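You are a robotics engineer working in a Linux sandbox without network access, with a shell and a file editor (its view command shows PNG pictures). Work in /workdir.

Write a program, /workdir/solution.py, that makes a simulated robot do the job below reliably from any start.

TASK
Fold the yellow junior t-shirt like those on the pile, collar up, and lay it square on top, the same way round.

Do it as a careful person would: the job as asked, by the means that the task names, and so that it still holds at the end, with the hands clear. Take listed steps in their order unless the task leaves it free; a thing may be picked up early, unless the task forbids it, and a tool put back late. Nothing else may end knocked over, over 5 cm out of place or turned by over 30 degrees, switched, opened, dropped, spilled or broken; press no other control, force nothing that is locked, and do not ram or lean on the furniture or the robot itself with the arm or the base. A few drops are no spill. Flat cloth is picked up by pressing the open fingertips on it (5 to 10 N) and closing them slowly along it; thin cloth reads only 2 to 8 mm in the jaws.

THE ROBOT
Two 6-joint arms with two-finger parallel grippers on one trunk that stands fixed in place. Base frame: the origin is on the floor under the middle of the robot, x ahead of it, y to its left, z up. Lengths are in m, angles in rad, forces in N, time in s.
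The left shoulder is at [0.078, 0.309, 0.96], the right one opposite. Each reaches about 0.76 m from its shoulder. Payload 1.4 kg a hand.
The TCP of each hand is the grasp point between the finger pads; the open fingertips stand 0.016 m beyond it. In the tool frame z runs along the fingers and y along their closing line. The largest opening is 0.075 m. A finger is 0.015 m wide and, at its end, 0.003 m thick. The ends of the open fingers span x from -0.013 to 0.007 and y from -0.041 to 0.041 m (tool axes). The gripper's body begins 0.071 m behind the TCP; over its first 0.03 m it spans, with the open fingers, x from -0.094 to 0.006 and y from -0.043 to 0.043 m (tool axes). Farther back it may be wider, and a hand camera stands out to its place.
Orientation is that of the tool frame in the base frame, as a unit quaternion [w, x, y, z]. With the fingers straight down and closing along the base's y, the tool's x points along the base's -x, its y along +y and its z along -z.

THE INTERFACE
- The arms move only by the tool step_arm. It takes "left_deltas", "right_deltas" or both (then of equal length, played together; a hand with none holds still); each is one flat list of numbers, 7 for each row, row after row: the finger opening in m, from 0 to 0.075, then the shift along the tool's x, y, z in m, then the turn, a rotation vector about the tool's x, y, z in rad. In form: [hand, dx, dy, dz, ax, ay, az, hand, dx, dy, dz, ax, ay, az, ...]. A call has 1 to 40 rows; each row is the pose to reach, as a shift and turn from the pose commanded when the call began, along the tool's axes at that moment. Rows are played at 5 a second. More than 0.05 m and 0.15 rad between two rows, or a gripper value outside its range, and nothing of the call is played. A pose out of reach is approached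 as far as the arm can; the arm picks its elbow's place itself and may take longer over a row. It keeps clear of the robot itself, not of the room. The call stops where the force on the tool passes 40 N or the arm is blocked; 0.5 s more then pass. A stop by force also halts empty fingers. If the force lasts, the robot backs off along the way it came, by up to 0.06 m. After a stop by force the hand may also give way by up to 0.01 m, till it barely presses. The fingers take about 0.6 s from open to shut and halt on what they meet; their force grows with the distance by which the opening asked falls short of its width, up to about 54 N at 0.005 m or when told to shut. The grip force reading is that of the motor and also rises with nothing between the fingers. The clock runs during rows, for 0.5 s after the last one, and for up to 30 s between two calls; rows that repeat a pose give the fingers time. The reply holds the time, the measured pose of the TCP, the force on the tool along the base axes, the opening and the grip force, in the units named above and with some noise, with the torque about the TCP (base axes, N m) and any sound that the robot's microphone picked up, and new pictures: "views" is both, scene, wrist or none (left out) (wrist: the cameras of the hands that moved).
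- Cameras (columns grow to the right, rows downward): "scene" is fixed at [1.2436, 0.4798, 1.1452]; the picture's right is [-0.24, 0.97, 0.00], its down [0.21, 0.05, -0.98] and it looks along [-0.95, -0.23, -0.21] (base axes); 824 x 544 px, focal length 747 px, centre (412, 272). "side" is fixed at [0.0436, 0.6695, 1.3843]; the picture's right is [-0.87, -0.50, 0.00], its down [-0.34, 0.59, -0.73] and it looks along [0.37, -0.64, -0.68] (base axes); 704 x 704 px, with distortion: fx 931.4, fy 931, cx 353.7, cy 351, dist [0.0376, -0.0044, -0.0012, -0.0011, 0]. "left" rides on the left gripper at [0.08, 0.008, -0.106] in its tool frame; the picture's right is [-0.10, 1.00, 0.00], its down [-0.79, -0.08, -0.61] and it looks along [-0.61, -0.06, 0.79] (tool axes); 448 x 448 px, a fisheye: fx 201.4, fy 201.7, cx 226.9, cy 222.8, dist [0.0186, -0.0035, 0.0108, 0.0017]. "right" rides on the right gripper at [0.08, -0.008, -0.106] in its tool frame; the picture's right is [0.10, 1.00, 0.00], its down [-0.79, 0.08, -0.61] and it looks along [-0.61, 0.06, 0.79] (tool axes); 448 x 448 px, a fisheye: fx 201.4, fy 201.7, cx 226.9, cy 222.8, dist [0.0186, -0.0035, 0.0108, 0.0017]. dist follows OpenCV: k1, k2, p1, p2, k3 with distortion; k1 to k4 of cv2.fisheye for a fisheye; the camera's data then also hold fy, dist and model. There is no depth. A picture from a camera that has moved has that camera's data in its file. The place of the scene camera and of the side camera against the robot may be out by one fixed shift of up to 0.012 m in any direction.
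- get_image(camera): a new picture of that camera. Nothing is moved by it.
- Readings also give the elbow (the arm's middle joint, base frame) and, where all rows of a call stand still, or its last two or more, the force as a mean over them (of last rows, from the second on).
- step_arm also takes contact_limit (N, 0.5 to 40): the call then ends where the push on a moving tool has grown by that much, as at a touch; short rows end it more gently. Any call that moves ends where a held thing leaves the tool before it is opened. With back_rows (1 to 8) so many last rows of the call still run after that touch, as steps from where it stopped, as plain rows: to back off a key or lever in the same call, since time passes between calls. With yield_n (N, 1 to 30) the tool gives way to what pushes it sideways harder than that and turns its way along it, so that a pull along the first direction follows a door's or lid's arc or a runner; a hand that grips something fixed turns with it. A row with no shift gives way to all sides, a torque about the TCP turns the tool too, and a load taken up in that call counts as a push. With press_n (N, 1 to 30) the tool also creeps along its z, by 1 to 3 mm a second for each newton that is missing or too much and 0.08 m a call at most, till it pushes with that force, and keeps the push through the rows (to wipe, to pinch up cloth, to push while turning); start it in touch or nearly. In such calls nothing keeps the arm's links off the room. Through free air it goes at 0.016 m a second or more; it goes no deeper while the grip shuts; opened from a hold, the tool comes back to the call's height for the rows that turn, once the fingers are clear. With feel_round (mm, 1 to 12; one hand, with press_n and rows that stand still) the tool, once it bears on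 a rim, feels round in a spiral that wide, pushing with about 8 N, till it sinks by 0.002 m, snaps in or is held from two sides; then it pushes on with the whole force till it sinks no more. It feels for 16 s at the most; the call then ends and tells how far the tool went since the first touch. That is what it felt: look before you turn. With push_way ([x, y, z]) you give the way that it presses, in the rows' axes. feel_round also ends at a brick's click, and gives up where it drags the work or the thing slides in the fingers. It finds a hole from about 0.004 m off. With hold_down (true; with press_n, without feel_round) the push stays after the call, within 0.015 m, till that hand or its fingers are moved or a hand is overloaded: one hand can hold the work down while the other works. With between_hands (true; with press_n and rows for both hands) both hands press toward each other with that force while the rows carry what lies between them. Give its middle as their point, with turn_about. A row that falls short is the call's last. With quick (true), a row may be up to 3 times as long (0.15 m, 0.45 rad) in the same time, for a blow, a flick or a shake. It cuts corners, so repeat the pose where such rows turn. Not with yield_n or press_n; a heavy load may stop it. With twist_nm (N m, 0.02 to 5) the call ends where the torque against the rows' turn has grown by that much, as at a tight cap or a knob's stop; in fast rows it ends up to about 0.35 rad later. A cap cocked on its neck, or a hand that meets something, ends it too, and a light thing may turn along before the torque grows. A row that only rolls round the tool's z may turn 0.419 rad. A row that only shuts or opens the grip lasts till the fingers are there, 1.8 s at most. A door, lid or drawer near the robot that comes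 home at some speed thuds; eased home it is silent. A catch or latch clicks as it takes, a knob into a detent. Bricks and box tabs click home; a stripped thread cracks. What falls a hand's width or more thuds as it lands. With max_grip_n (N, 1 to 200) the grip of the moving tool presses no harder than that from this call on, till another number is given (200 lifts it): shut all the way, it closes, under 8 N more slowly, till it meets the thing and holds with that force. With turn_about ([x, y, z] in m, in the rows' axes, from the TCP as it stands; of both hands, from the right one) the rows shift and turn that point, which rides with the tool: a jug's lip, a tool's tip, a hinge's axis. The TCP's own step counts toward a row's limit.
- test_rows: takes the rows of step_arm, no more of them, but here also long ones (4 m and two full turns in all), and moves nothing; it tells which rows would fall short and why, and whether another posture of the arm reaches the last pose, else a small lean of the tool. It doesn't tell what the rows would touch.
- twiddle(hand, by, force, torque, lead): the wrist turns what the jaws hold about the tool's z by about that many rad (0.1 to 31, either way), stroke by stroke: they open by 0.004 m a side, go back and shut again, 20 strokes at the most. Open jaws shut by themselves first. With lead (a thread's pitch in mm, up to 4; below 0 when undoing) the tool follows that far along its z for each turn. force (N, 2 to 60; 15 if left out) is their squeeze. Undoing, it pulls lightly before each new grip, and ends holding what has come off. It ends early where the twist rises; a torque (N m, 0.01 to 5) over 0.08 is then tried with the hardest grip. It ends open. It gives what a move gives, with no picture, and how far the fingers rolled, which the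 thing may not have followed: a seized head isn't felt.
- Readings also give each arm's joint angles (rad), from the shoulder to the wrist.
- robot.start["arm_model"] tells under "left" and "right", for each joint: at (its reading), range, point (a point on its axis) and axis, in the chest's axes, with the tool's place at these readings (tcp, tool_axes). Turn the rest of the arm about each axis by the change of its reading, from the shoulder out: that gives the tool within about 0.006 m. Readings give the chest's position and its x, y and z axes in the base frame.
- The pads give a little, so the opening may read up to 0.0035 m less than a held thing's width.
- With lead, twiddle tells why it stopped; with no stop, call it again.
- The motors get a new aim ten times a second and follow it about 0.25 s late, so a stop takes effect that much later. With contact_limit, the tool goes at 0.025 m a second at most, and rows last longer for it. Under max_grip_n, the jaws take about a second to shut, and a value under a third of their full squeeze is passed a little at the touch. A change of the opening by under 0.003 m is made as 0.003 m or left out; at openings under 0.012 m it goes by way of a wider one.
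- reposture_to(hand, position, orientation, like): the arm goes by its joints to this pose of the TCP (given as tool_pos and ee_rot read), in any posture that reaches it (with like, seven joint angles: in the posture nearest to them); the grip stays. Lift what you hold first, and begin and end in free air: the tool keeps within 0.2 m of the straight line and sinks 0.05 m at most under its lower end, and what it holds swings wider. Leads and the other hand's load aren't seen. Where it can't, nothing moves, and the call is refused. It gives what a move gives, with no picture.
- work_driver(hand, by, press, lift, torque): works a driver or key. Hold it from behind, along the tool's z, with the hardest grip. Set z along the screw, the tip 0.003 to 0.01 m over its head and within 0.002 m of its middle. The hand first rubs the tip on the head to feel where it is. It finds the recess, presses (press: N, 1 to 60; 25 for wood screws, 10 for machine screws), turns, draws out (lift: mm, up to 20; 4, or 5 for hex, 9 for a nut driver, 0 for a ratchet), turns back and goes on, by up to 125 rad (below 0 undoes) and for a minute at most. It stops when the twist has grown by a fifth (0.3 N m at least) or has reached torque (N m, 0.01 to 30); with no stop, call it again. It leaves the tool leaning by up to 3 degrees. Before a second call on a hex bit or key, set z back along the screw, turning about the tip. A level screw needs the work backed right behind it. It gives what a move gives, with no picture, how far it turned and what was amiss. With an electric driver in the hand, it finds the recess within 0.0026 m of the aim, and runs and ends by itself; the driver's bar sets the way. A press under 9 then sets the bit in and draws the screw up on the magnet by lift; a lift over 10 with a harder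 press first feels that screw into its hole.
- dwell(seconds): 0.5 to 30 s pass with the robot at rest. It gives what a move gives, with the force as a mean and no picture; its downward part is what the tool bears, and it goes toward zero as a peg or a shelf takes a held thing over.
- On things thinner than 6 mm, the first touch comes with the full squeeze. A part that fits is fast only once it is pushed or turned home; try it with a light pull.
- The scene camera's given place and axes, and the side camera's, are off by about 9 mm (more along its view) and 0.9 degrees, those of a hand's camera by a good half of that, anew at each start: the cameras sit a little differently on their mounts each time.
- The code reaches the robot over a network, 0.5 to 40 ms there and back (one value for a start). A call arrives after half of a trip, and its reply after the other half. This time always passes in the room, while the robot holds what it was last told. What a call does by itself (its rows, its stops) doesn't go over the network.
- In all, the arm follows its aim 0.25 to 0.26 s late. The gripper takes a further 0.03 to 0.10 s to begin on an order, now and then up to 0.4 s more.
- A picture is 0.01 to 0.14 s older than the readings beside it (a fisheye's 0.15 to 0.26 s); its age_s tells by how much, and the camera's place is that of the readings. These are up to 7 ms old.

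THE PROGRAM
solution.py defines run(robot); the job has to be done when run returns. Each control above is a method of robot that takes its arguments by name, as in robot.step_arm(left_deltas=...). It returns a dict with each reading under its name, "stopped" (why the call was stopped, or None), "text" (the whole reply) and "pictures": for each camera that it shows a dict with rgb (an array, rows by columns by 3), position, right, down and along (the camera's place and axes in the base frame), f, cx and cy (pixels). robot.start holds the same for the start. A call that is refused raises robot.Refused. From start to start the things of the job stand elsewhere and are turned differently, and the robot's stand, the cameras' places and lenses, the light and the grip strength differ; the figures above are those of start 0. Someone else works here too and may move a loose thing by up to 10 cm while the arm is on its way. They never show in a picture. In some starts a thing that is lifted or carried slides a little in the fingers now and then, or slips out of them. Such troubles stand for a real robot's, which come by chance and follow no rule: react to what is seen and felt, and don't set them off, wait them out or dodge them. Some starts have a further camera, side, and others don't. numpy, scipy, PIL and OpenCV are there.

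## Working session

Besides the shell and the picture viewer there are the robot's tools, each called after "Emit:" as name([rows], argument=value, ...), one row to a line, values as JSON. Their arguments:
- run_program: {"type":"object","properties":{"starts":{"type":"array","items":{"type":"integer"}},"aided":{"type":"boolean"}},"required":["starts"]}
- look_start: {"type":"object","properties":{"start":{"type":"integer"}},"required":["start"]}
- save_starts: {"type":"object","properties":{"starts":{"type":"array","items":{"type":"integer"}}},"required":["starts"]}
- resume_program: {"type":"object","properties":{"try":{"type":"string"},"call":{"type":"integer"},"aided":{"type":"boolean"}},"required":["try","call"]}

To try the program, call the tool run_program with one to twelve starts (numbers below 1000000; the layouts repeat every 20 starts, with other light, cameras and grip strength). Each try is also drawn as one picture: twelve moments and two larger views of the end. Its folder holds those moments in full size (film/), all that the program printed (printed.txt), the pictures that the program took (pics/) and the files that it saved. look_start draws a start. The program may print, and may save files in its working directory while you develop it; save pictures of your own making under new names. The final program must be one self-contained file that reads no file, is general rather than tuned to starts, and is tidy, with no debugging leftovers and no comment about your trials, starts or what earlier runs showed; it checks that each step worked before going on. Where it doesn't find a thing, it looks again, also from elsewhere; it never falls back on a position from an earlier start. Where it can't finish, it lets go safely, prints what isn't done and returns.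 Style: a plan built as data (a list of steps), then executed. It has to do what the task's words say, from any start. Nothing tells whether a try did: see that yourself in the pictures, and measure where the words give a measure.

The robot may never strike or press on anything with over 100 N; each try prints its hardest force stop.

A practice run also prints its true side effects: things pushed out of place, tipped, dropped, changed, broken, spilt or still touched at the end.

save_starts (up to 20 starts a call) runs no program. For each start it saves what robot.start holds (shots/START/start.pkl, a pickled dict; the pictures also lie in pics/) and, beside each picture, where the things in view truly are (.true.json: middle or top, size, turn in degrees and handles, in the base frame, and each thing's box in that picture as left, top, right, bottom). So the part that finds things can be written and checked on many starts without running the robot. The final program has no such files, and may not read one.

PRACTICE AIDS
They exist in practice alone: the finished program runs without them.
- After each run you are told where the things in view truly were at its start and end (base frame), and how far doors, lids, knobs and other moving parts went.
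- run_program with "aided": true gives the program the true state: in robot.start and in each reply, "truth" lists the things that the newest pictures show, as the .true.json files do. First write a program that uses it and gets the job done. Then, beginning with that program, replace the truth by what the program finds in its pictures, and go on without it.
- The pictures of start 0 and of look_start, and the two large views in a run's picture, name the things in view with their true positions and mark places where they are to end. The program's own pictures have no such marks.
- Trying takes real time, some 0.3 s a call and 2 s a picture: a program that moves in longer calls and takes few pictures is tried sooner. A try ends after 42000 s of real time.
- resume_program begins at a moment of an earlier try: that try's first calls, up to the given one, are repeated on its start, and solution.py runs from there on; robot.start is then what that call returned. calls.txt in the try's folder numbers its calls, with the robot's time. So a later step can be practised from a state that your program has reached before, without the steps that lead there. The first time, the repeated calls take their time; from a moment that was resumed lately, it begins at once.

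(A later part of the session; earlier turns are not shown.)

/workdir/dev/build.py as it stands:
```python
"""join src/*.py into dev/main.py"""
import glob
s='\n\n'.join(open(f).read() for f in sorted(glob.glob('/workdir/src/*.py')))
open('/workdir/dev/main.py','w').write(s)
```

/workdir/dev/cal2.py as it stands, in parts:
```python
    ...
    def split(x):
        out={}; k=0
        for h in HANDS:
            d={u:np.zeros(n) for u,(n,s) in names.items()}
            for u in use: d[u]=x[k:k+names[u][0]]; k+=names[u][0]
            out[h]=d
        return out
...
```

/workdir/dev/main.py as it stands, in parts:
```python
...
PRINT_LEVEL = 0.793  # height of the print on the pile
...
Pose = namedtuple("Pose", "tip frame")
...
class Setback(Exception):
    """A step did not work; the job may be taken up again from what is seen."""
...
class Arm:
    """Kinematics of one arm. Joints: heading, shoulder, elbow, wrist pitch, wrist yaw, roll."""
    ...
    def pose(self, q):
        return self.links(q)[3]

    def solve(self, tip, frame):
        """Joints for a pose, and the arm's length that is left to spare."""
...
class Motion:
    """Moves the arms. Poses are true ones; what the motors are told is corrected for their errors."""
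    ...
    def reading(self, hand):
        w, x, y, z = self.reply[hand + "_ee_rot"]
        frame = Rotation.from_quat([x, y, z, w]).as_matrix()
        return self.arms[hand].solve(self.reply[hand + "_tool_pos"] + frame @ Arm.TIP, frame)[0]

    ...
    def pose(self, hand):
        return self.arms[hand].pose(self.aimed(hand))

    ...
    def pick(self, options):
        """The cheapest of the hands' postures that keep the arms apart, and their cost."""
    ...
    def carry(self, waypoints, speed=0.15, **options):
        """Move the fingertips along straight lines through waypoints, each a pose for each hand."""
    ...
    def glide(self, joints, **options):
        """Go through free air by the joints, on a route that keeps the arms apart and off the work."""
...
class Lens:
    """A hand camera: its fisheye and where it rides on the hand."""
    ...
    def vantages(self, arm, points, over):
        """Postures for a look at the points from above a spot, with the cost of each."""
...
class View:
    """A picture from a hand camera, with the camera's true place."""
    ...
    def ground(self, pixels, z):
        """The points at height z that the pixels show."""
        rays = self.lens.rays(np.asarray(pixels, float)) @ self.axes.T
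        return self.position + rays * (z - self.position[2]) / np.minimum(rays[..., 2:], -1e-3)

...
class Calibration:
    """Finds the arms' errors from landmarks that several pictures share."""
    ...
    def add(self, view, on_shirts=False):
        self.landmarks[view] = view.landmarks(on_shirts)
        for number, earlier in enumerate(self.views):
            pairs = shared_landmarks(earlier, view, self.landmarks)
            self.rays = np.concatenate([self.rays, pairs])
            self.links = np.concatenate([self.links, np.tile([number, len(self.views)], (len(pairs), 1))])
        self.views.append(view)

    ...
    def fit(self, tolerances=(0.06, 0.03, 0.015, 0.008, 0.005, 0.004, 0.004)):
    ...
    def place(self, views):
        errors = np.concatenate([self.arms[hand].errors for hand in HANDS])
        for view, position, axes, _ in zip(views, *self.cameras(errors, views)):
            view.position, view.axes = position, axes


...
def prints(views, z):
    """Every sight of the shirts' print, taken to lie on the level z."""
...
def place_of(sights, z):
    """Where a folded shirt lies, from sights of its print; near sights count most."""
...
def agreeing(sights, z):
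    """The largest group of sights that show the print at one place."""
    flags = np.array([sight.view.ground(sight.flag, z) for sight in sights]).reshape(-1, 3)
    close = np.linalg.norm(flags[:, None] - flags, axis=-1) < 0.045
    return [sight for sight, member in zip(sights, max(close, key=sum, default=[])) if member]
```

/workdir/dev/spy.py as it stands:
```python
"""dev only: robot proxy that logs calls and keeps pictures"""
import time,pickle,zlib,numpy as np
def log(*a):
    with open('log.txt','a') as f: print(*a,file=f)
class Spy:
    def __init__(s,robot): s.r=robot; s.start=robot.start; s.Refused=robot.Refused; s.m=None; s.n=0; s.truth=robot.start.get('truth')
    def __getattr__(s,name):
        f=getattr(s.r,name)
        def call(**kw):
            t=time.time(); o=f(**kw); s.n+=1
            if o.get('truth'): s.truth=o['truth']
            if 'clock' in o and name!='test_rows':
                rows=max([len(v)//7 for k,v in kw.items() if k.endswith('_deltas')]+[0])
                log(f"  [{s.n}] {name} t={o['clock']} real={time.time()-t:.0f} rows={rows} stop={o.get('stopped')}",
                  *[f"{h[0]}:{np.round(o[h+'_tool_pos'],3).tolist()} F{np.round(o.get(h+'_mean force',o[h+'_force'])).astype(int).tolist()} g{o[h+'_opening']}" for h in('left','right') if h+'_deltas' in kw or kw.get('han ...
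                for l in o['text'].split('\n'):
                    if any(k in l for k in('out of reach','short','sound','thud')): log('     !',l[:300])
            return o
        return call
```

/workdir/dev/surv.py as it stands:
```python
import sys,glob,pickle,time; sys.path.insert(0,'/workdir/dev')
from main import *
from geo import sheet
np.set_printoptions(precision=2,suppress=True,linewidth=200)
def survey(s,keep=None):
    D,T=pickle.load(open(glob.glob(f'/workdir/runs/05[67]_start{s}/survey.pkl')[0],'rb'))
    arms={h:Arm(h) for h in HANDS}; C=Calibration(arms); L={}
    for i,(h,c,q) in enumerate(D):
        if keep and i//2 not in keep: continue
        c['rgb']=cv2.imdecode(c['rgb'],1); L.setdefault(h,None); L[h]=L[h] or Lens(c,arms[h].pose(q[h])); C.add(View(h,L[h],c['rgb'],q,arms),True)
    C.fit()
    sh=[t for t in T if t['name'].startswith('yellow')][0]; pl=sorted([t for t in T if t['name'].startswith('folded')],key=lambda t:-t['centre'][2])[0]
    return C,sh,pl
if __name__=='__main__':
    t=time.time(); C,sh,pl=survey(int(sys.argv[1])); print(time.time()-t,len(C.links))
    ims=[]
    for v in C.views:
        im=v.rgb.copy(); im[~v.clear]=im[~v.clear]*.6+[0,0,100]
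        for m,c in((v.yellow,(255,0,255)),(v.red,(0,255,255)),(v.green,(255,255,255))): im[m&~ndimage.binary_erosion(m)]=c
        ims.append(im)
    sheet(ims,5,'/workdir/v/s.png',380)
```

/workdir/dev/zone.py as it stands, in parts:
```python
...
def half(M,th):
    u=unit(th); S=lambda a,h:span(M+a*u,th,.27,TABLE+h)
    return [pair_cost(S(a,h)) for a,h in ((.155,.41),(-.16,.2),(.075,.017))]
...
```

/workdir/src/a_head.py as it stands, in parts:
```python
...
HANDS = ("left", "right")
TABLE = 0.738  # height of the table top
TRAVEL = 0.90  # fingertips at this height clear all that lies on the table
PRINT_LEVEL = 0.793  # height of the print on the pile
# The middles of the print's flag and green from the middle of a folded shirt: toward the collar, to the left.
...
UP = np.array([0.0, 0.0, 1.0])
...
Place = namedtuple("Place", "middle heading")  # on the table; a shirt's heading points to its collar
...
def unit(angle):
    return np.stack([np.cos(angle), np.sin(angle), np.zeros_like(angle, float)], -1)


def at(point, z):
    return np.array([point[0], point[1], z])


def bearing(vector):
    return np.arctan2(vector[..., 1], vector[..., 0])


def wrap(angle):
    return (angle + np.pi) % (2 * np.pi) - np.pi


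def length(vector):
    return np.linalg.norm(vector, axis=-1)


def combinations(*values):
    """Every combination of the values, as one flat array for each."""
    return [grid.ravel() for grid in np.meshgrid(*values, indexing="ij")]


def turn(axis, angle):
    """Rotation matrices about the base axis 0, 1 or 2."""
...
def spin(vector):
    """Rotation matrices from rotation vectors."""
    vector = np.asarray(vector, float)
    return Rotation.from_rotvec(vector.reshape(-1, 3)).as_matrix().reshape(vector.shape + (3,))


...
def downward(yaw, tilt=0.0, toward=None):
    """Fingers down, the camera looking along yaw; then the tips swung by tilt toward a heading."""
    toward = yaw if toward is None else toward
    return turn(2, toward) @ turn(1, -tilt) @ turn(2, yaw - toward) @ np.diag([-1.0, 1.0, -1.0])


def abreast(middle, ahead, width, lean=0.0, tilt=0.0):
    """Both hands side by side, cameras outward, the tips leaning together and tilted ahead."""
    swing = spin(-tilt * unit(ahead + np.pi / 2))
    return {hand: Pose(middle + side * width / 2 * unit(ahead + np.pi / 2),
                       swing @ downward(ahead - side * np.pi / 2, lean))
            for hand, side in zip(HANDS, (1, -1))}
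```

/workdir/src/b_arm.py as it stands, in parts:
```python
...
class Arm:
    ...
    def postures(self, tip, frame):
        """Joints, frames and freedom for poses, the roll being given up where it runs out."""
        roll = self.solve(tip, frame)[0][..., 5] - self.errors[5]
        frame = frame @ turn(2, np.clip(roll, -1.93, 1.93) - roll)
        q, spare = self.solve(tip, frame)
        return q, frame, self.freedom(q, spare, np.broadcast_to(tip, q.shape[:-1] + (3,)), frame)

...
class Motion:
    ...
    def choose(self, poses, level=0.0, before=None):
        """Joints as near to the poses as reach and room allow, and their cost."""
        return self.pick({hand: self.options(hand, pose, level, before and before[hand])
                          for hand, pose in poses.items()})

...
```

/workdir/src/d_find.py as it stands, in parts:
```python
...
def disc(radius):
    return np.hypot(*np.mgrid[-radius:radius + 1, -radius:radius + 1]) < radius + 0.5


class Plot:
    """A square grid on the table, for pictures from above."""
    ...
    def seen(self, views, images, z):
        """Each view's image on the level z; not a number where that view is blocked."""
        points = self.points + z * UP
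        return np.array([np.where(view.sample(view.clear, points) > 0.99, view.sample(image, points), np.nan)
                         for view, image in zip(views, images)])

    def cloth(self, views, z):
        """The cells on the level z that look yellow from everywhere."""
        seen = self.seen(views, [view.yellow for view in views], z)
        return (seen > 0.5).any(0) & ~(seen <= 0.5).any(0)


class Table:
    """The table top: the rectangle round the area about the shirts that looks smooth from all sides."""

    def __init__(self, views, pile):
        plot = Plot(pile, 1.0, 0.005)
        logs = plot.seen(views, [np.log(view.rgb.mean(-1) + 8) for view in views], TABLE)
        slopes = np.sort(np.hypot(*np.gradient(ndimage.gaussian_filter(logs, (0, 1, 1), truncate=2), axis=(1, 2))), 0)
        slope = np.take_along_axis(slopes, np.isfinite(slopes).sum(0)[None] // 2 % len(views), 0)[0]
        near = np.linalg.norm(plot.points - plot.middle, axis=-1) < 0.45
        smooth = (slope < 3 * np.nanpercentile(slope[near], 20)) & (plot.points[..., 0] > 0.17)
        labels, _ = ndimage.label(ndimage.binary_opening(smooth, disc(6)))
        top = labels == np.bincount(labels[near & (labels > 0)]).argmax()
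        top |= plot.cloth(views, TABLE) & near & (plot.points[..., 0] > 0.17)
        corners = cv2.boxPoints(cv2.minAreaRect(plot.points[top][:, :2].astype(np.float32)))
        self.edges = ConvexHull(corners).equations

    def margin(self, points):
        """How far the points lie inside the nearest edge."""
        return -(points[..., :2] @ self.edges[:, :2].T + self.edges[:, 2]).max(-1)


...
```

```bash
cd /workdir; python3 - <<'E'
p='/workdir/src/d_find.py'; s=open(p).read()
a=s.index('class Table:'); b=s.index('Print = ')
s=s[:a]+'''class Outline:
    """The convex outline of points on the table."""

    def __init__(self, points):
        self.edges = ConvexHull(np.asarray(points)[:, :2]).equations

    def depth(self, points):
        """How far points lie inside; below zero, outside."""
        return -(points[..., :2] @ self.edges[:, :2].T + self.edges[:, 2]).max(-1)


def find_table(views, pile):
    """The table top: the rectangle round the area about the shirts that looks smooth from all sides."""
    plot = Plot(pile, 1.0, 0.005)
    logs = plot.seen(views, [np.log(view.rgb.mean(-1) + 8) for view in views], TABLE)
    slopes = np.sort(np.hypot(*np.gradient(ndimage.gaussian_filter(logs, (0, 1, 1), truncate=2), axis=(1, 2))), 0)
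    slope = np.take_along_axis(slopes, np.isfinite(slopes).sum(0)[None] // 2 % len(views), 0)[0]
    near, ahead = length(plot.points - plot.middle) < 0.45, plot.points[..., 0] > 0.17
    labels, _ = ndimage.label(ndimage.binary_opening(ahead & (slope < 3 * np.nanpercentile(slope[near], 20)), disc(6)))
    top = labels == np.bincount(labels[near & (labels > 0)]).argmax()
    top |= plot.cloth(views, TABLE) & near & ahead & (length(plot.points - plot.middle) < 0.16)
    return Outline(cv2.boxPoints(cv2.minAreaRect(plot.points[top][:, :2].astype(np.float32))))


def rectangle(place, back, front, half_width):
    """Points round a rectangle about a place, or about many."""
    along, across = combinations([back, (back + front) / 2, front], [-half_width, 0, half_width])
    offsets = np.column_stack([along, across, np.zeros(9)])
    return np.asarray(place.middle)[..., None, :] + offsets @ turn(2, -np.asarray(place.heading))


def pile_points(place):
    return rectangle(place, -HALF[0], *HALF)


'''+s[b:]
open(p,'w').write(s)
p='/workdir/src/a_head.py'; s=open(p).read()
s=s.replace("PRINT_LEVEL =","PILE_TOP = 0.802\nHALF = np.array([0.1145, 0.0945])  # half the pile's length and width\nPRINT_LEVEL =")
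open(p,'w').write(s)
E
cat > src/e_push.py <<'E'
# ---------------------------------------------------------------- sliding the pile

# A fingertip pushes on a face (0: toward the collar, then on round to the left), so far to the left
# of its middle, over that distance; slant is the pile's sideways share of the way.
Stroke = namedtuple("Stroke", "face side distance slant")
GYRATION = 0.0136  # square of the radius at which the table's friction acts on the pile


def pushed(place, stroke, share=1.0):
    """Where a stroke, or a share of it, leaves the pile."""
    distance = share * stroke.distance
    swing = -distance * (stroke.side + HALF[stroke.face % 2] * stroke.slant) / GYRATION
    way = place.heading + stroke.face * np.pi / 2 + swing / 2
    chord = (distance * np.sinc(swing / 2 / np.pi))[..., None]
    return Place(place.middle + chord * (unit(way) + stroke.slant[..., None] * unit(way + np.pi / 2)),
                 place.heading + swing)


def contact(place, stroke):
    """Where the fingertip is when it touches the pile, and which way it pushes."""
    way = place.heading + stroke.face * np.pi / 2
    depth = HALF[stroke.face % 2] + 0.01
    return place.middle - depth[..., None] * unit(way) + stroke.side[..., None] * unit(way + np.pi / 2), way


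def misplacement(place, goal):
    return length(place.middle - goal.middle), abs(wrap(place.heading - goal.heading))


def select(record, index):
    return type(record)(*(field[index] for field in record))


class Pusher:
    """Plans strokes that slide the pile to a goal, on the table and round the loose shirt."""

    # How far from the arm's base a fingertip can push, by the angle between the push and the arm.
    REACH = rad([0, 60, 90, 120, 140, 160, 180]), [0.73, 0.73, 0.68, 0.65, 0.56, 0.49, 0.47]

    def __init__(self, arms, table, shirt):
        self.arms, self.table, self.shirt = arms, table, shirt

    def room(self, place):
        room = self.table.depth(place.middle) - 0.085
        if self.shirt is not None:
            room = np.minimum(room, -self.shirt.depth(pile_points(place)).max(-1) - 0.005)
        return room

    def cost(self, place, stroke):
        """The cost of each stroke for each hand."""
        least = np.minimum(self.room(place), 0.02)
        margins = np.ones((len(HANDS),) + least.shape)
        for share in (0, 0.33, 0.67, 1):
            now = pushed(place, stroke, share)
            tip, way = contact(now, stroke)
            margins = np.minimum(margins, self.room(now) - least + 0.02)
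            margins = np.minimum(margins, tip[:, 0] - 0.21 - 0.08 * np.maximum(0, np.cos(way)))
            if self.shirt is not None:
                margins = np.minimum(margins, -self.shirt.depth(tip - 0.04 * unit(way)) - 0.02)
            offsets = tip - [[at(self.arms[hand].base, 0)] for hand in HANDS]
            reach = np.interp(abs(wrap(way - bearing(offsets))), *self.REACH)
            margins = np.minimum(margins, reach - length(offsets))
        return np.where(margins < 0, np.inf, 0.12 + stroke.distance + 6 * np.maximum(0, 0.02 - margins))

    @staticmethod
    def any_strokes(count):
        before, face, side, distance, slant = combinations(
            np.arange(count), np.arange(4), [-1, -0.5, 0, 0.5, 1], [0.03, 0.06, 0.1, 0.15, 0.2], [-0.25, 0, 0.25])
        return before, Stroke(face, side * (HALF[1 - face % 2] - 0.022), distance, slant)

    @staticmethod
    def last_strokes(places, goal):
        """For each place and face, the stroke that comes nearest to the goal."""
        before, face = combinations(np.arange(len(places.heading)), np.arange(4))
        middle, heading = select(places, before)
        swing = wrap(goal.heading - heading)
        way = heading + face * np.pi / 2 + swing / 2
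        ahead, aside = (((goal.middle - middle) * unit(angle)).sum(-1) / np.sinc(swing / 2 / np.pi)
                        for angle in (way, way + np.pi / 2))
        distance = np.clip(ahead, 0.012, 0.24)
        slant, limit = np.clip(aside / distance, -0.25, 0.25), HALF[1 - face % 2] - 0.022
        side = np.clip(-GYRATION * swing / distance - HALF[face % 2] * slant, -limit, limit)
        return before, Stroke(face, side, distance, slant)

    def routes(self, start, goal):
        """First strokes of the best routes of up to three, each with its hand and the route's end."""
        places, spent, firsts = Place(start.middle[None], np.array([start.heading])), np.zeros(1), None
        found = []
        for depth in range(3):
            for last in (True, False)[:1 + (depth < 2)]:
                before, strokes = self.last_strokes(places, goal) if last else self.any_strokes(len(spent))
                costs = self.cost(select(places, before), strokes)
                keep = np.nonzero(np.isfinite(costs.min(0)))[0]
                ends, totals = pushed(select(places, before[keep]), select(strokes, keep)), spent[before[keep]] + costs.min(0)[keep]
                origins = ([(HANDS[costs[:, i].argmin()], select(strokes, i)) for i in keep] if firsts is None
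                           else [firsts[i] for i in before[keep]])
                away, askew = misplacement(ends, goal)
                scores = totals + 15 * np.maximum(0, away - 0.008) + 2 * np.maximum(0, askew - 0.05)
                found += [(scores[i], *origins[i], select(ends, i)) for i in np.argsort(scores)[:12]]
            places, spent, firsts = ends, totals, origins
        return [route[1:] for route in sorted(found, key=lambda route: route[0])]

    def poses(self, hand, place, stroke, top):
        """The hand's way down, along a stroke and up again, with only its fingertips near the pile."""
        tips, ways = contact(pushed(place, stroke, np.linspace(0, 1, 6)), stroke)
        index = [0, 0, 0, 1, 2, 3, 4, 5, 5, 5]
        ahead = np.array([-0.035, -0.035, 0, 0.01, 0.01, 0.01, 0.01, 0.01, -0.025, -0.035])
        heights = np.r_[TRAVEL - 0.01, [TABLE + 0.027] * 8, TRAVEL - 0.01]
        tips, ways = tips[index] + ahead[:, None] * unit(ways[index]) + heights[:, None] * UP, ways[index]
        arm, balls = self.arms[hand], Arm.BALLS[9:-1]
        yaw, tilt, lean = combinations(rad(np.arange(-105, 106, 15)), rad([12, 22, 33, 45]), rad([-15, 0, 15, 30, 42, 55]))
        layers = []
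        for tip, way in zip(tips, ways):
            heading = bearing(tip - arm.base)
            frames = spin(-tilt[:, None] * unit(way + np.pi / 2)) @ downward(heading + yaw, lean, heading)
            q, frames, freedom = arm.postures(tip, frames)
            centres = balls[:, 1:4] @ frames.transpose(0, 2, 1)
            clearance = np.minimum(np.maximum(heights[1] + centres[..., 2] - top, 0.008 - centres @ unit(way)),
                                   centres[..., 2] + 0.01) - balls[:, 4]
            cost = 40 * np.maximum(0, 0.1 - freedom) + 150 * np.maximum(0, 0.006 - clearance.min(1)) + 0.1 * (1 + frames[:, 2, 2])
            totals = cost[None] + (layers[-1][2][:, None] + ((q - layers[-1][0][:, None]) ** 2).sum(-1) if layers else 0)
            layers.append((q, totals.argmin(0), totals.min(0)))
        choice, way_back = layers[-1][2].argmin(), []
        for q, came_from, _ in layers[::-1]:
            way_back.append(q[choice])
            choice = came_from[choice]
        return way_back[::-1], layers[-1][2].min()
E
cat > src/f_site.py <<'E'
# ---------------------------------------------------------------- where the shirt is laid

# A way of laying down what hangs from both hands, which stand abreast. The path gives distance ahead,
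# height and forward tilt of the fingers, from a place on that level; the last two give the area covered.
Laying = namedtuple("Laying", "width lean level path extent half_width")

BY_SLEEVES = Laying(0.42, 0, TABLE, [(0.04, 0.42, 0), (0, 0.34, 0), (0.24, 0.12, 0), (0.30, 0.035, 0)], (0, 0.3), 0.18)
BY_HEM = Laying(0.31, 0, TABLE, [(-0.02, 0.49, 0), (0.03, 0.36, 0), (0.29, 0.14, 0), (0.35, 0.04, 0)], (0, 0.35), 0.2)
IN_HALF = Laying(0.27, 0, TABLE, [(0.155, 0.43, 0), (0.145, 0.39, 0), (0.055, 0.35, 0), (-0.095, 0.27, 0),
                                  (-0.16, 0.2, 0), (-0.145, 0.15, 0), (0.025, 0.06, 0), (0.075, 0.017, 0)],
                 (-0.11, 0.28), 0.2)
ON_PILE = Laying(0.175, 18, PILE_TOP, [(-0.05, 0.33, 45), (-0.03, 0.27, 50), (0.07, 0.2, 50), (0.125, 0.155, 50),
                                       (0.085, 0.135, 50), (-0.02, 0.07, 55), (-0.06, 0.035, 55)], (0, 0), 0)


def waypoints(laying, place):
    return [abreast(at(place.middle + ahead * unit(place.heading), laying.level + height), place.heading,
                    laying.width, rad(laying.lean), rad(tilt)) for ahead, height, tilt in laying.path]


def crosswise(place):
    """The same place, facing the shirt's right side."""
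    return Place(place.middle, place.heading - np.pi / 2)


def side_grip(place):
    """The hands on the left fold line of the shirt folded in half."""
    return abreast(at(place.middle + 0.098 * unit(place.heading + np.pi / 2), TABLE), place.heading - np.pi / 2,
                   0.165, rad(22))


def strain(motion, path, grip=None):
    """How hard it is for the arms to go along a path and to pinch with given poses."""
    costs = np.array([motion.choose(poses)[1] for poses in path])
    total = 0.04 * costs.sum() + np.maximum(0, costs - 3.2).sum() + costs[-1]
    return total + (2 * motion.choose(grip, level=8)[1] if grip else 0)


def places(xs, ys, headings):
    x, y, heading = combinations(xs, ys, rad(headings))
    return Place(np.column_stack([x, y, 0 * x]), heading)


def overlap(laying, sites, pile):
    """How far the area covered at each site reaches into the pile's room."""
    local = (pile_points(pile) - sites.middle[:, None]) @ turn(2, sites.heading)
    inside = np.minimum(np.minimum(local[..., 0] - laying.extent[0], laying.extent[1] - local[..., 0]),
                        laying.half_width - abs(local[..., 1]))
    return np.maximum(0, inside.max(1) + 0.02)


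def folding_sites(motion, table, pile):
    """Places for the shirt folded in half and for the pile beside it, where both arms work best."""
    halves = places(np.arange(0.44, 0.59, 0.035), np.arange(-0.1, 0.19, 0.04), [35, 45, 55])
    overhang = np.maximum(0, -table.depth(rectangle(halves, -0.1, 0.28, 0.14)).min(1))
    half_costs = 30 * overhang
    for i in np.nonzero(overhang < 0.04)[0]:
        site = select(halves, i)
        half_costs[i] += strain(motion, [waypoints(IN_HALF, site)[k] for k in (0, 4, -1)], side_grip(site))
    half_costs[overhang >= 0.04] = np.inf
    piles = places(np.arange(0.40, 0.59, 0.035), np.arange(-0.32, 0.33, 0.04), [50, 65, 80])
    away, askew = misplacement(piles, pile)
    pile_costs = np.where(table.depth(piles.middle) > 0.1, away + 0.2 * askew, np.inf)
    pairs = np.array([half_costs + 40 * overlap(IN_HALF, halves, select(piles, i)) for i in range(len(away))])
    pile_costs += pairs.min(1)
    best = np.inf, None
    for i in np.argsort(pile_costs):
        if pile_costs[i] < best[0]:
            path = waypoints(ON_PILE, crosswise(select(piles, i)))
            best = min(best, (pile_costs[i] + strain(motion, [path[k] for k in (0, 3, -1)]), i))
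    return select(halves, pairs[best[1]].argmin()), select(piles, best[1]), best[0]
E
python3 dev/build.py; cat > dev/t_plan.py <<'E'
from surv import *
class M(Motion):
    def __init__(s,arms): s.arms=arms; s.aim={h:arms[h].parked for h in HANDS}
P=lambda p:'(%.2f %.2f %d)'%(*p.middle[:2],np.degrees(p.heading))
for s in map(int,sys.argv[1:]):
    C,sh,pl=survey(s); m=M(C.arms); pile=Place(at(pl['centre'],0),rad(pl['yaw']+90)); T=find_table(C.views,pile.middle)
    t=time.time(); A,B,c=folding_sites(m,T,pile); t=time.time()-t
    heap=Outline(np.array(sh['centre'])+.115*unit(np.arange(12)*np.pi/6))
    out=f'{s} pile {P(pile)} A {P(A)} B {P(B)} cost {c:.2f} {t:.0f}s'
    for name,ob,a,b,top in(('heap',heap,pile,B,.805),('free',None,pile,B,.805),('back',None,B,pile,.85)):
        pu=Pusher(C.arms,T,ob); p=a; L=[]
        for k in range(6):
            d,an=misplacement(p,b)
            if d<.02 and an<.12: break
            t=time.time(); R=pu.routes(p,b); t=time.time()-t
            if not R: break
            h,st,e=R[0]; cost=pu.poses(h,p,st,top)[1]; L.append('%s%d:%.2f(%.1f)'%(h[0],st.face,st.distance,cost)); p=pushed(p,st)
        d,an=misplacement(p,b); out+=f'\n     {name} {" ".join(L)} left {d:.3f} {np.degrees(an):.0f}'
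    print(out,flush=True)
E
cd dev; (timeout 550 python3 t_plan.py 16 3 13 14 0 > /tmp/o1 2>&1 &  timeout 550 python3 t_plan.py 4 6 18 8 12 > /tmp/o2 2>&1; wait); cat /tmp/o1 /tmp/o2
```

```text
16 pile (0.48 -0.34 -4) A (0.44 0.02 45) B (0.44 -0.32 80) cost 0.55 2s
     heap r3:0.10(0.8) r2:0.10(3.2) r0:0.16(0.5) left 0.007 0
     free r1:0.15(3.3) l2:0.12(0.5) left 0.000 0
     back r0:0.10(1.2) r3:0.12(0.6) left 0.001 1
3 pile (0.51 -0.53 -12) A (0.47 0.02 35) B (0.44 -0.32 80) cost 0.83 1s
     heap r1:0.10(1.8) r1:0.03(0.6) r1:0.09(5.2) r1:0.03(4.4) l3:0.03(10.9) left 0.008 2
     free r1:0.06(0.5) r1:0.20(3.1) l2:0.06(0.6) left 0.006 2
     back r2:0.06(0.4) r3:0.18(1.1) left 0.000 0
13 pile (0.50 -0.15 -14) A (0.47 0.02 35) B (0.44 -0.32 80) cost 0.79 2s
     heap l3:0.10(0.5) l2:0.10(0.9) left 0.012 2
     free l3:0.10(0.5) l2:0.10(0.9) left 0.012 2
     back r3:0.10(1.0) r1:0.21(1.8) left 0.000 0
14 pile (0.29 -0.42 13) A (0.44 0.02 35) B (0.40 -0.32 80) cost 0.60 2s
     heap r1:0.01(0.4) r2:0.01(0.4) r1:0.03(0.4) r1:0.03(0.5) r1:0.03(0.5) r1:0.06(0.5) left 0.165 32
     free r3:0.15(0.9) r1:0.10(1.6) r0:0.17(0.5) left 0.000 0
     back r1:0.03(2.2) r2:0.13(0.5) left 0.000 0
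0 pile (0.54 0.17 55) A (0.54 -0.02 45) B (0.40 0.32 80) cost 3.50 1s
     heap l2:0.06(0.5) l0:0.06(0.5) l0:0.06(0.4) l2:0.06(0.4) r1:0.06(1.0) l1:0.03(5.3) left 0.072 13
     free r1:0.06(0.7) l1:0.15(3.1) left 0.004 0
     back l3:0.15(1.9) l3:0.05(0.8) left 0.000 0
4 pile (0.69 -0.09 50) A (0.51 -0.06 35) B (0.40 0.32 80) cost 1.35 1s
     heap r0:0.06(0.8) r0:0.03(0.9) l2:0.03(0.6) r0:0.15(0.9) l2:0.03(0.6) r0:0.10(0.9) left 0.275 14
     free r0:0.10(0.9) l2:0.10(0.8) r0:0.06(0.8) l2:0.06(0.5) r0:0.20(0.7) r0:0.20(0.5) left 0.079 35
     back l3:0.15(1.9) l3:0.10(0.5) l3:0.24(0.7) left 0.007 0
6 pile (0.69 0.01 31) A (0.51 -0.06 35) B (0.40 0.32 80) cost 1.27 2s
     heap r1:0.06(0.8) r1:0.03(0.8) r1:0.06(0.5) r1:0.03(0.9) l3:0.10(0.5) r1:0.15(0.7) left 0.206 69
     free r1:0.03(0.7) r1:0.20(0.8) l1:0.03(0.4) l1:0.20(2.3) l2:0.10(2.5) left 0.002 0
     back l3:0.20(4.3) l3:0.22(0.7) left 0.000 0
18 pile (0.64 -0.13 71) A (0.44 0.18 35) B (0.58 -0.20 80) cost 0.95 2s
     heap r0:0.06(0.5) l2:0.14(0.6) left 0.007 0
     free r0:0.06(0.5) l2:0.14(0.6) left 0.007 0
     back l3:0.03(0.7) r0:0.07(0.5) left 0.000 0
8 pile (0.55 -0.47 -25) A (0.47 0.02 35) B (0.44 -0.32 80) cost 0.86 1s
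     heap r3:0.15(0.6) r1:0.10(0.9) r1:0.16(2.8) r0:0.03(0.6) l3:0.03(23.5) left 0.017 5
     free r1:0.20(0.7) r1:0.03(1.8) l2:0.08(0.6) left 0.002 3
     back r3:0.21(1.6) left 0.009 5
12 pile (0.48 -0.48 4) A (0.44 0.02 45) B (0.44 -0.32 80) cost 0.63 2s
     heap r3:0.06(0.7) r2:0.15(0.7) r0:0.24(0.8) r3:0.03(1.3) r0:0.03(0.4) r0:0.03(0.4) left 0.050 4
     free r1:0.15(2.5) r0:0.05(0.5) left 0.011 0
     back l2:0.03(0.9) r2:0.06(0.4) r3:0.09(0.9) left 0.003 0
```

```bash
cd /workdir; python3 - <<'E'
p='/workdir/src/e_push.py'; s=open(p).read()
s=s.replace("layers.append((q, totals.argmin(0), totals.min(0)))","layers.append((q, totals.argmin(0), totals.min(0), cost))")
a=s.index("        choice, way_back")
s=s[:a]+'''        choice, way, worst = layers[-1][2].argmin(), [], 0
        for q, came_from, _, cost in layers[::-1]:
            way, worst = [{hand: arm.pose(q[choice])}] + way, max(worst, cost[choice])
            choice = came_from[choice]
        return way if worst < 1.5 else None
'''
open(p,'w').write(s)
p='/workdir/src/f_site.py'; s=open(p).read()
s=s.replace("away + 0.2 * askew, np.inf)","away + 0.2 * askew + (piles.middle[:, 1] > 0), np.inf)")
open(p,'w').write(s)
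E
cat > src/g_job.py <<'E'
# ---------------------------------------------------------------- the job

# Where the right hand looks round at first (the left mirrors it): fingertip, yaw, tilt, way of the tilt.
SURVEY = [((0.42, -0.14, 0.97), 0, 0, 0), ((0.50, -0.26, 0.98), 95, 15, 0), ((0.56, -0.24, 1.08), 15, 50, 15),
          ((0.60, -0.20, 0.95), -60, 35, 10), ((0.33, -0.20, 0.93), 50, 20, 100), ((0.42, -0.36, 0.97), -105, 0, 0),
          ((0.42, -0.42, 0.99), -15, 20, -105)]


def other(hand):
    return HANDS[hand == "left"]


class Job:
    def __init__(self, robot):
        self.motion = Motion(robot)
        self.arms = self.motion.arms
        self.lenses = {hand: Lens(robot.start["pictures"][hand], self.arms[hand].pose(self.motion.reading(hand)))
                       for hand in HANDS}
        self.calibration = Calibration(self.arms)
        self.table = self.shirt = None  # outlines
        self.pile = self.home = None  # where the pile is, and where it belongs
        self.half_site = self.pile_site = None  # where the shirt is folded in half, and the pile waits for it
        self.top_print = None  # once the shirt is on the pile: the pile's place as seen from the shirt's

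    # ---- looking

    def photograph(self, joints, hands=None, on_shirts=False):
        """Go to these joints and take a picture with each of the hands."""
        self.motion.jaws.update(dict.fromkeys(joints, Lens.JAWS))
        self.motion.glide(joints, hold=2, views="wrist")
        readings = {hand: self.motion.reading(hand) for hand in HANDS}
        views = [View(hand, self.lenses[hand], self.motion.reply["pictures"][hand]["rgb"], readings, self.arms)
                 for hand in hands or joints]
        self.calibration.place(views)
        for view in views:
            self.calibration.add(view, on_shirts)
        return views

    def look(self, points, spots):
        """Look at points from above a spot for each hand; a hand with none keeps out of the way."""
        options = {hand: self.lenses[hand].vantages(arm, points, spots[hand]) if hand in spots
                   else (arm.parked[None], np.zeros(1)) for hand, arm in self.arms.items()}
        return self.photograph(self.motion.pick(options)[0], spots)

    def nearer_hand(self, point):
        return min(HANDS, key=lambda hand: length(point - self.arms[hand].base))

    def tie(self, sights, z):
        for part in (1, 2):
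            self.calibration.tie([sight.view for sight in sights], [sight[part] for sight in sights], z)
        self.calibration.fit()

    def survey(self):
        """Look all round: find the arms' errors, the pile, the table and the loose shirt."""
        views = []
        for tip, yaw, tilt, toward in SURVEY:
            poses = {hand: Pose(np.array(tip) * [1, side, 1], downward(rad(side * yaw), rad(tilt), rad(side * toward)))
                     for hand, side in zip(HANDS, (-1, 1))}
            views += self.photograph(self.motion.choose(poses)[0], on_shirts=True)
        self.calibration.fit()
        sights = agreeing(prints(views, PRINT_LEVEL), PRINT_LEVEL)
        if not sights:
            raise Setback("the pile is not in sight")
        self.tie(sights, PRINT_LEVEL)
        self.pile = self.home = place_of(sights, PRINT_LEVEL)
        self.table = find_table(views, self.pile.middle)
        self.shirt = Outline(self.loose_cloth(views, Plot(self.pile.middle, 0.7, 0.005)))
        self.half_site, self.pile_site, _ = folding_sites(self.motion, self.table, self.pile)

    def loose_cloth(self, views, plot):
        """The points of the largest patch of cloth on the table that is not the pile."""
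        cloth = plot.cloth(views, TABLE + 0.004) & (self.table.depth(plot.points) > -0.06)
        cloth &= Outline(pile_points(self.pile)).depth(plot.points) < -0.012
        labels, count = ndimage.label(ndimage.binary_opening(cloth, disc(round(0.004 / plot.cell))))
        points = plot.points[labels == 1 + np.bincount(labels.ravel(), minlength=2)[1:].argmax()]
        if len(points) * plot.cell ** 2 < 0.01:
            raise Setback("the loose shirt is not in sight")
        return points

    # ---- the pile

    def find_pile(self, both=False):
        """Look where the pile has got to, from further sides if need be."""
        z = PRINT_LEVEL if self.top_print is None else PILE_TOP + 0.02
        middle, hand = self.pile.middle, self.nearer_hand(self.pile.middle)
        points = rectangle(self.pile, -0.09, 0.04, 0.07) + z * UP
        for aside in ([0, 0, 0], [0.1, -0.08, 0], [-0.1, -0.08, 0], [0, 0.12, 0]):
            views = self.look(points, {hand: middle + aside})
            if both:
                views += self.look(points, {other(hand): middle + aside})
            sights = agreeing([sight for sight in prints(views, z)
                               if length(sight.view.ground(sight.flag, z) - at(middle, z)) < 0.16], z)
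            if sights:
                if len(sights) > 1 and self.top_print is None:
                    self.tie(sights, z)
                seen = place_of(sights, z)
                offset, swing = self.top_print or (np.zeros(3), 0)
                self.pile = Place(seen.middle + turn(2, seen.heading) @ offset, seen.heading + swing)
                return
        raise Setback("the pile is not in sight")

    def slide_pile(self, goal, within, strokes=9):
        """Push the pile with a fingertip, stroke by stroke, till it is near enough to the goal."""
        pusher = Pusher(self.arms, self.table, self.shirt)
        top = PILE_TOP + (0.003 if self.top_print is None else 0.05)
        for _ in range(strokes):
            error = np.max(np.divide(misplacement(self.pile, goal), within))
            if error < 1:
                return True
            for hand, stroke, end in pusher.routes(self.pile, goal):
                way = np.max(np.divide(misplacement(end, goal), within)) < error - 0.2 and pusher.poses(hand, self.pile, stroke, top)
                if way:
                    break
            else:
                return False
            self.motion.jaws[hand] = Lens.JAWS
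            self.motion.glide({hand: self.arms[hand].solve(*way[0][hand])[0], other(hand): self.arms[other(hand)].parked})
            self.motion.carry(way[1:2], 0.12)
            self.motion.carry(way[2:-2], 0.06)
            self.motion.carry(way[-2:], 0.12)
            self.pile = pushed(self.pile, stroke)
            self.find_pile()
        return np.max(np.divide(misplacement(self.pile, goal), within)) < 1
E
python3 dev/build.py
cat > dev/devrun.py <<'E'
"""dev only: checkpoints and logging around the job"""
import sys,os,glob,pickle,copyreg,time,traceback; sys.path.insert(0,'/workdir/dev')
import main
from main import *
from spy import Spy,log
np.set_printoptions(precision=3,suppress=True,linewidth=200)
def P(p): return '(%.3f %.3f %.0f)'%(*p.middle[:2],np.degrees(wrap(p.heading)))
def truth(job):
    T=job.motion.robot.truth or []
    sh=[t for t in T if t['name'].startswith('yellow')]; pl=sorted([t for t in T if t['name'].startswith('folded')],key=lambda t:-t['centre'][2])
    return (sh[0] if sh else None),(Place(at(pl[0]['centre'],0),rad(pl[0]['yaw']+90)) if pl else None)
class Pk(pickle.Pickler):
    def __init__(s,f,keep): super().__init__(f); s.keep=keep
    def reducer_override(s,o):
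        if isinstance(o,Spy): return (type(None),())
        if isinstance(o,View) and not any(o is k for k in s.keep): return (copyreg._reconstructor,(View,object,None),{k:v for k,v in o.__dict__.items() if k not in('rgb','clear','yellow','red','green')})
        return NotImplemented
def key(r): return '%.1f_%.3f_%.3f'%(r['clock'],r['left_tool_pos'][0],r['right_tool_pos'][1])
def save(job,tag,extra=None,keep=8):
    r=job.motion.reply; job.motion.reply={k:v for k,v in r.items() if k!='pictures'}
    with open(f'ck_{tag}_{key(r)}.pkl','wb') as f: Pk(f,job.calibration.views[-keep:]).dump((job,extra,job.motion.robot.n,job.motion.robot.truth))
    job.motion.reply=r; log(f'== CK {tag} call {job.motion.robot.n} t={r["clock"]}')
def start(robot):
    spy=Spy(robot)
    if robot.start['clock']==0: return Job(spy),None
    s=os.getcwd().split('_start')[1]; c=[]
    for f in glob.glob(f'/workdir/runs/*_start{s}/ck_*.pkl'):
        t,x,y=map(float,f[:-4].split('_')[-3:]); c.append((abs(t-robot.start['clock'])*.002+abs(x-robot.start['left_tool_pos'][0])+abs(y-robot.start['right_tool_pos'][1]),-os.path.getmtime(f),f))
    d,_,f=min(c); job,extra,spy.n,_=pickle.load(open(f,'rb')); log('resumed',f,d)
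    job.motion.robot=spy; job.motion.reply=robot.start
    return job,extra
def load(run,tag):
    f=sorted(glob.glob(f'/workdir/runs/{run}/ck_{tag}_*.pkl'),key=os.path.getmtime)[-1]; job,extra,n,T=pickle.load(open(f,'rb'))
    class R: truth=T
    job.motion.robot=R; return job,extra
E
cat > solution.py <<'E'
import sys; sys.path.insert(0,'/workdir/dev')
from devrun import *
def run(robot):
    job,_=start(robot)
    job.survey(); sh,pl=truth(job); log('pile',P(job.pile),'true',pl and P(pl),'A',P(job.half_site),'B',P(job.pile_site))
    c=at(job.loose_cloth(job.calibration.views,Plot(job.pile.middle,.7,.005)).mean(0),0); log('heap',c,sh and sh['centre'])
    pts=at(c,TABLE)+.115*unit(np.arange(8)*np.pi/4)
    for a in (45,135):
        d=.14*unit(rad(a)); job.look(pts,{'left':c+d,'right':c-d})
    save(job,'heap')
    fp=job.find_pile
    def find(**k):
        e=job.pile; fp(**k); log('  expected',P(e),'seen',P(job.pile),'true',P(truth(job)[1]))
    job.find_pile=find
    log('to B',job.slide_pile(job.pile_site,(.02,.12),4))
    log('home',job.slide_pile(job.home,(.015,.12),5))
E
```

```text
(no output)
```

Emit:
run_program(starts=[16,13,18,2,7,1,10,19], aided=true)

```text
start 16: the program ran to its end; ended at 215 s after 54 calls; force stops 0; side effects: junior pile was pushed out of place; picture: runs/058_start16/film.png
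truly, at the start (base frame, m): yellow junior t-shirt middle [0.409, -0.032, 0.77], its own corners (two of the hem, then the upper outer ends) [[0.375, -0.045, 0.742], [0.421, -0.053, 0.742], [0.47, -0.1, 0.741], [0.378, 0.058, 0.741]], the middle of its top edge [0.466, 0.0, 0.741], 21% lying open; folded yellow t-shirt middle [0.485, -0.338, 0.792], turned -94.0 degrees; folded yellow t-shirt middle [0.484, -0.34, 0.771], turned -92.0 degrees; folded yellow t-shirt middle [0.49, -0.347, 0.75], turned -95.0 degrees
truly, at the end (base frame, m): yellow junior t-shirt middle [0.418, -0.024, 0.767], its own corners (two of the hem, then the upper outer ends) [[0.378, -0.043, 0.742], [0.427, -0.046, 0.741], [0.493, -0.082, 0.741], [0.376, 0.059, 0.741]], the middle of its top edge [0.462, 0.012, 0.742], 21% lying open; folded yellow t-shirt middle [0.508, -0.362, 0.792], turned -109.0 degrees; folded yellow t-shirt middle [0.507, -0.365, 0.771], turned -56.0 degrees; folded yellow t-shirt middle [0.526, -0.349, 0.75], turned -65.0 degrees; junior price sign middle [0.85, -0.47, 0.805], turned -90.0 degrees

start 13: the program ran to its end; ended at 201 s after 54 calls; force stops 0; side effects: junior pile was pushed out of place; junior pile was pushed out of place; picture: runs/058_start13/film.png
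truly, at the start (base frame, m): yellow junior t-shirt middle [0.534, 0.145, 0.77], its own corners (two of the hem, then the upper outer ends) [[0.498, 0.152, 0.742], [0.533, 0.12, 0.742], [0.55, 0.055, 0.741], [0.555, 0.238, 0.741]], the middle of its top edge [0.599, 0.142, 0.741], 20% lying open; folded yellow t-shirt middle [0.504, -0.154, 0.792], turned -104.0 degrees; folded yellow t-shirt middle [0.502, -0.159, 0.771], turned -103.0 degrees; folded yellow t-shirt middle [0.507, -0.164, 0.75], turned -105.0 degrees
truly, at the end (base frame, m): yellow junior t-shirt middle [0.534, 0.145, 0.77], its own corners (two of the hem, then the upper outer ends) [[0.498, 0.152, 0.742], [0.533, 0.12, 0.742], [0.55, 0.055, 0.741], [0.555, 0.238, 0.741]], the middle of its top edge [0.599, 0.142, 0.741], 20% lying open; folded yellow t-shirt middle [0.5, -0.163, 0.792], turned -95.0 degrees; folded yellow t-shirt middle [0.475, -0.078, 0.75], turned -68.0 degrees; folded yellow t-shirt middle [0.46, -0.205, 0.761], turned -61.0 degrees

start 18: the program ran to its end; ended at 134 s after 39 calls; force stops 0; side effects: none; picture: runs/058_start18/film.png
truly, at the start (base frame, m): yellow junior t-shirt middle [0.371, 0.094, 0.77], its own corners (two of the hem, then the upper outer ends) [[0.343, 0.07, 0.742], [0.39, 0.079, 0.742], [0.452, 0.052, 0.741], [0.31, 0.168, 0.741]], the middle of its top edge [0.412, 0.145, 0.741], 21% lying open; folded yellow t-shirt middle [0.639, -0.129, 0.792], turned -19.0 degrees; folded yellow t-shirt middle [0.642, -0.133, 0.771], turned -18.0 degrees; folded yellow t-shirt middle [0.649, -0.129, 0.75], turned -21.0 degrees
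truly, at the end (base frame, m): yellow junior t-shirt middle [0.371, 0.094, 0.77], its own corners (two of the hem, then the upper outer ends) [[0.343, 0.07, 0.742], [0.39, 0.079, 0.742], [0.452, 0.052, 0.741], [0.31, 0.168, 0.741]], the middle of its top edge [0.412, 0.145, 0.741], 21% lying open; folded yellow t-shirt middle [0.637, -0.138, 0.792], turned -16.0 degrees; folded yellow t-shirt middle [0.641, -0.136, 0.771], turned -15.0 degrees; folded yellow t-shirt middle [0.643, -0.12, 0.75], turned -9.0 degrees

start 2: the program ran to its end; ended at 193 s after 54 calls; force stops 0; side effects: none; picture: runs/058_start2/film.png
truly, at the start (base frame, m): yellow junior t-shirt middle [0.389, 0.029, 0.77], its own corners (two of the hem, then the upper outer ends) [[0.353, 0.024, 0.742], [0.397, 0.006, 0.742], [0.436, -0.049, 0.741], [0.376, 0.124, 0.741]], the middle of its top edge [0.451, 0.051, 0.741], 20% lying open; folded yellow t-shirt middle [0.436, -0.319, 0.792], turned -114.0 degrees; folded yellow t-shirt middle [0.433, -0.317, 0.771], turned -113.0 degrees; folded yellow t-shirt middle [0.436, -0.323, 0.75], turned -115.0 degrees
truly, at the end (base frame, m): yellow junior t-shirt middle [0.389, 0.029, 0.77], its own corners (two of the hem, then the upper outer ends) [[0.353, 0.024, 0.742], [0.397, 0.006, 0.742], [0.436, -0.049, 0.741], [0.376, 0.124, 0.741]], the middle of its top edge [0.451, 0.051, 0.741], 20% lying open; folded yellow t-shirt middle [0.46, -0.329, 0.792], turned -105.0 degrees; folded yellow t-shirt middle [0.479, -0.332, 0.771], turned -115.0 degrees; folded yellow t-shirt middle [0.482, -0.344, 0.75], turned -99.0 degrees

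start 7: the program ran to its end; ended at 172 s after 49 calls; force stops 0; side effects: none; picture: runs/058_start7/film.png
truly, at the start (base frame, m): yellow junior t-shirt middle [0.558, 0.028, 0.77], its own corners (two of the hem, then the upper outer ends) [[0.527, 0.009, 0.742], [0.574, 0.01, 0.742], [0.632, -0.026, 0.741], [0.509, 0.11, 0.741]], the middle of its top edge [0.606, 0.072, 0.741], 20% lying open; folded yellow t-shirt middle [0.557, -0.33, 0.792], turned -103.0 degrees
truly, at the end (base frame, m): yellow junior t-shirt middle [0.558, 0.028, 0.77], its own corners (two of the hem, then the upper outer ends) [[0.527, 0.009, 0.742], [0.574, 0.01, 0.742], [0.632, -0.026, 0.741], [0.509, 0.11, 0.741]], the middle of its top edge [0.606, 0.072, 0.741], 20% lying open; folded yellow t-shirt middle [0.555, -0.322, 0.792], turned -98.0 degrees; folded yellow t-shirt middle [0.538, -0.279, 0.771], turned -76.0 degrees; folded yellow t-shirt middle [0.547, -0.311, 0.75], turned -84.0 degrees

start 1: the program ran to its end; ended at 202 s after 54 calls; force stops 0; side effects: junior pile was pushed out of place; picture: runs/058_start1/film.png
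truly, at the start (base frame, m): yellow junior t-shirt middle [0.387, -0.19, 0.77], its own corners (two of the hem, then the upper outer ends) [[0.351, -0.183, 0.742], [0.386, -0.215, 0.742], [0.403, -0.28, 0.741], [0.408, -0.097, 0.741]], the middle of its top edge [0.452, -0.192, 0.741], 21% lying open; folded yellow t-shirt middle [0.47, -0.466, 0.792], turned -83.0 degrees; folded yellow t-shirt middle [0.471, -0.461, 0.771], turned -82.0 degrees; folded yellow t-shirt middle [0.478, -0.468, 0.75], turned -85.0 degrees
truly, at the end (base frame, m): yellow junior t-shirt middle [0.387, -0.19, 0.77], its own corners (two of the hem, then the upper outer ends) [[0.351, -0.183, 0.742], [0.386, -0.215, 0.742], [0.403, -0.28, 0.741], [0.408, -0.097, 0.741]], the middle of its top edge [0.452, -0.192, 0.741], 21% lying open; folded yellow t-shirt middle [0.465, -0.461, 0.792], turned -81.0 degrees; folded yellow t-shirt middle [0.469, -0.458, 0.762], turned -82.0 degrees; folded yellow t-shirt middle [0.469, -0.401, 0.75], turned -84.0 degrees; junior price sign middle [0.85, -0.62, 0.805], turned -90.0 degrees

start 10: the program ran to its end; ended at 174 s after 49 calls; force stops 0; side effects: junior pile was pushed out of place; junior pile was pushed out of place; picture: runs/058_start10/film.png
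truly, at the start (base frame, m): yellow junior t-shirt middle [0.37, -0.038, 0.77], its own corners (two of the hem, then the upper outer ends) [[0.334, -0.039, 0.742], [0.374, -0.062, 0.742], [0.405, -0.123, 0.741], [0.371, 0.057, 0.741]], the middle of its top edge [0.434, -0.027, 0.741], 20% lying open; folded yellow t-shirt middle [0.43, -0.311, 0.792], turned -92.0 degrees; folded yellow t-shirt middle [0.429, -0.311, 0.771], turned -91.0 degrees; folded yellow t-shirt middle [0.434, -0.319, 0.75], turned -93.0 degrees
truly, at the end (base frame, m): yellow junior t-shirt middle [0.375, -0.038, 0.767], its own corners (two of the hem, then the upper outer ends) [[0.335, -0.039, 0.742], [0.377, -0.063, 0.741], [0.412, -0.124, 0.741], [0.371, 0.057, 0.741]], the middle of its top edge [0.435, -0.026, 0.741], 21% lying open; folded yellow t-shirt middle [0.437, -0.329, 0.792], turned -4.0 degrees; folded yellow t-shirt middle [0.44, -0.327, 0.771], turned -4.0 degrees; folded yellow t-shirt middle [0.444, -0.311, 0.75], turned -44.0 degrees; junior price sign middle [0.9, -0.52, 0.805], turned -90.0 degrees

start 19: the program ran to its end; ended at 169 s after 49 calls; force stops 0; side effects: junior pile was pushed out of place; junior pile was pushed out of place; picture: runs/058_start19/film.png
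truly, at the start (base frame, m): yellow junior t-shirt middle [0.517, -0.099, 0.77], its own corners (two of the hem, then the upper outer ends) [[0.482, -0.091, 0.742], [0.516, -0.123, 0.742], [0.53, -0.19, 0.741], [0.541, -0.007, 0.741]], the middle of its top edge [0.582, -0.103, 0.741], 21% lying open; folded yellow t-shirt middle [0.451, -0.468, 0.792], turned -118.0 degrees; folded yellow t-shirt middle [0.447, -0.463, 0.771], turned -116.0 degrees; folded yellow t-shirt middle [0.45, -0.472, 0.75], turned -119.0 degrees
truly, at the end (base frame, m): yellow junior t-shirt middle [0.517, -0.099, 0.77], its own corners (two of the hem, then the upper outer ends) [[0.482, -0.091, 0.742], [0.516, -0.123, 0.742], [0.531, -0.19, 0.741], [0.541, -0.007, 0.741]], the middle of its top edge [0.582, -0.103, 0.741], 21% lying open; folded yellow t-shirt middle [0.415, -0.454, 0.792], turned -120.0 degrees; folded yellow t-shirt middle [0.377, -0.478, 0.75], turned -124.0 degrees; folded yellow t-shirt middle [0.394, -0.39, 0.762], turned -131.0 degrees
```

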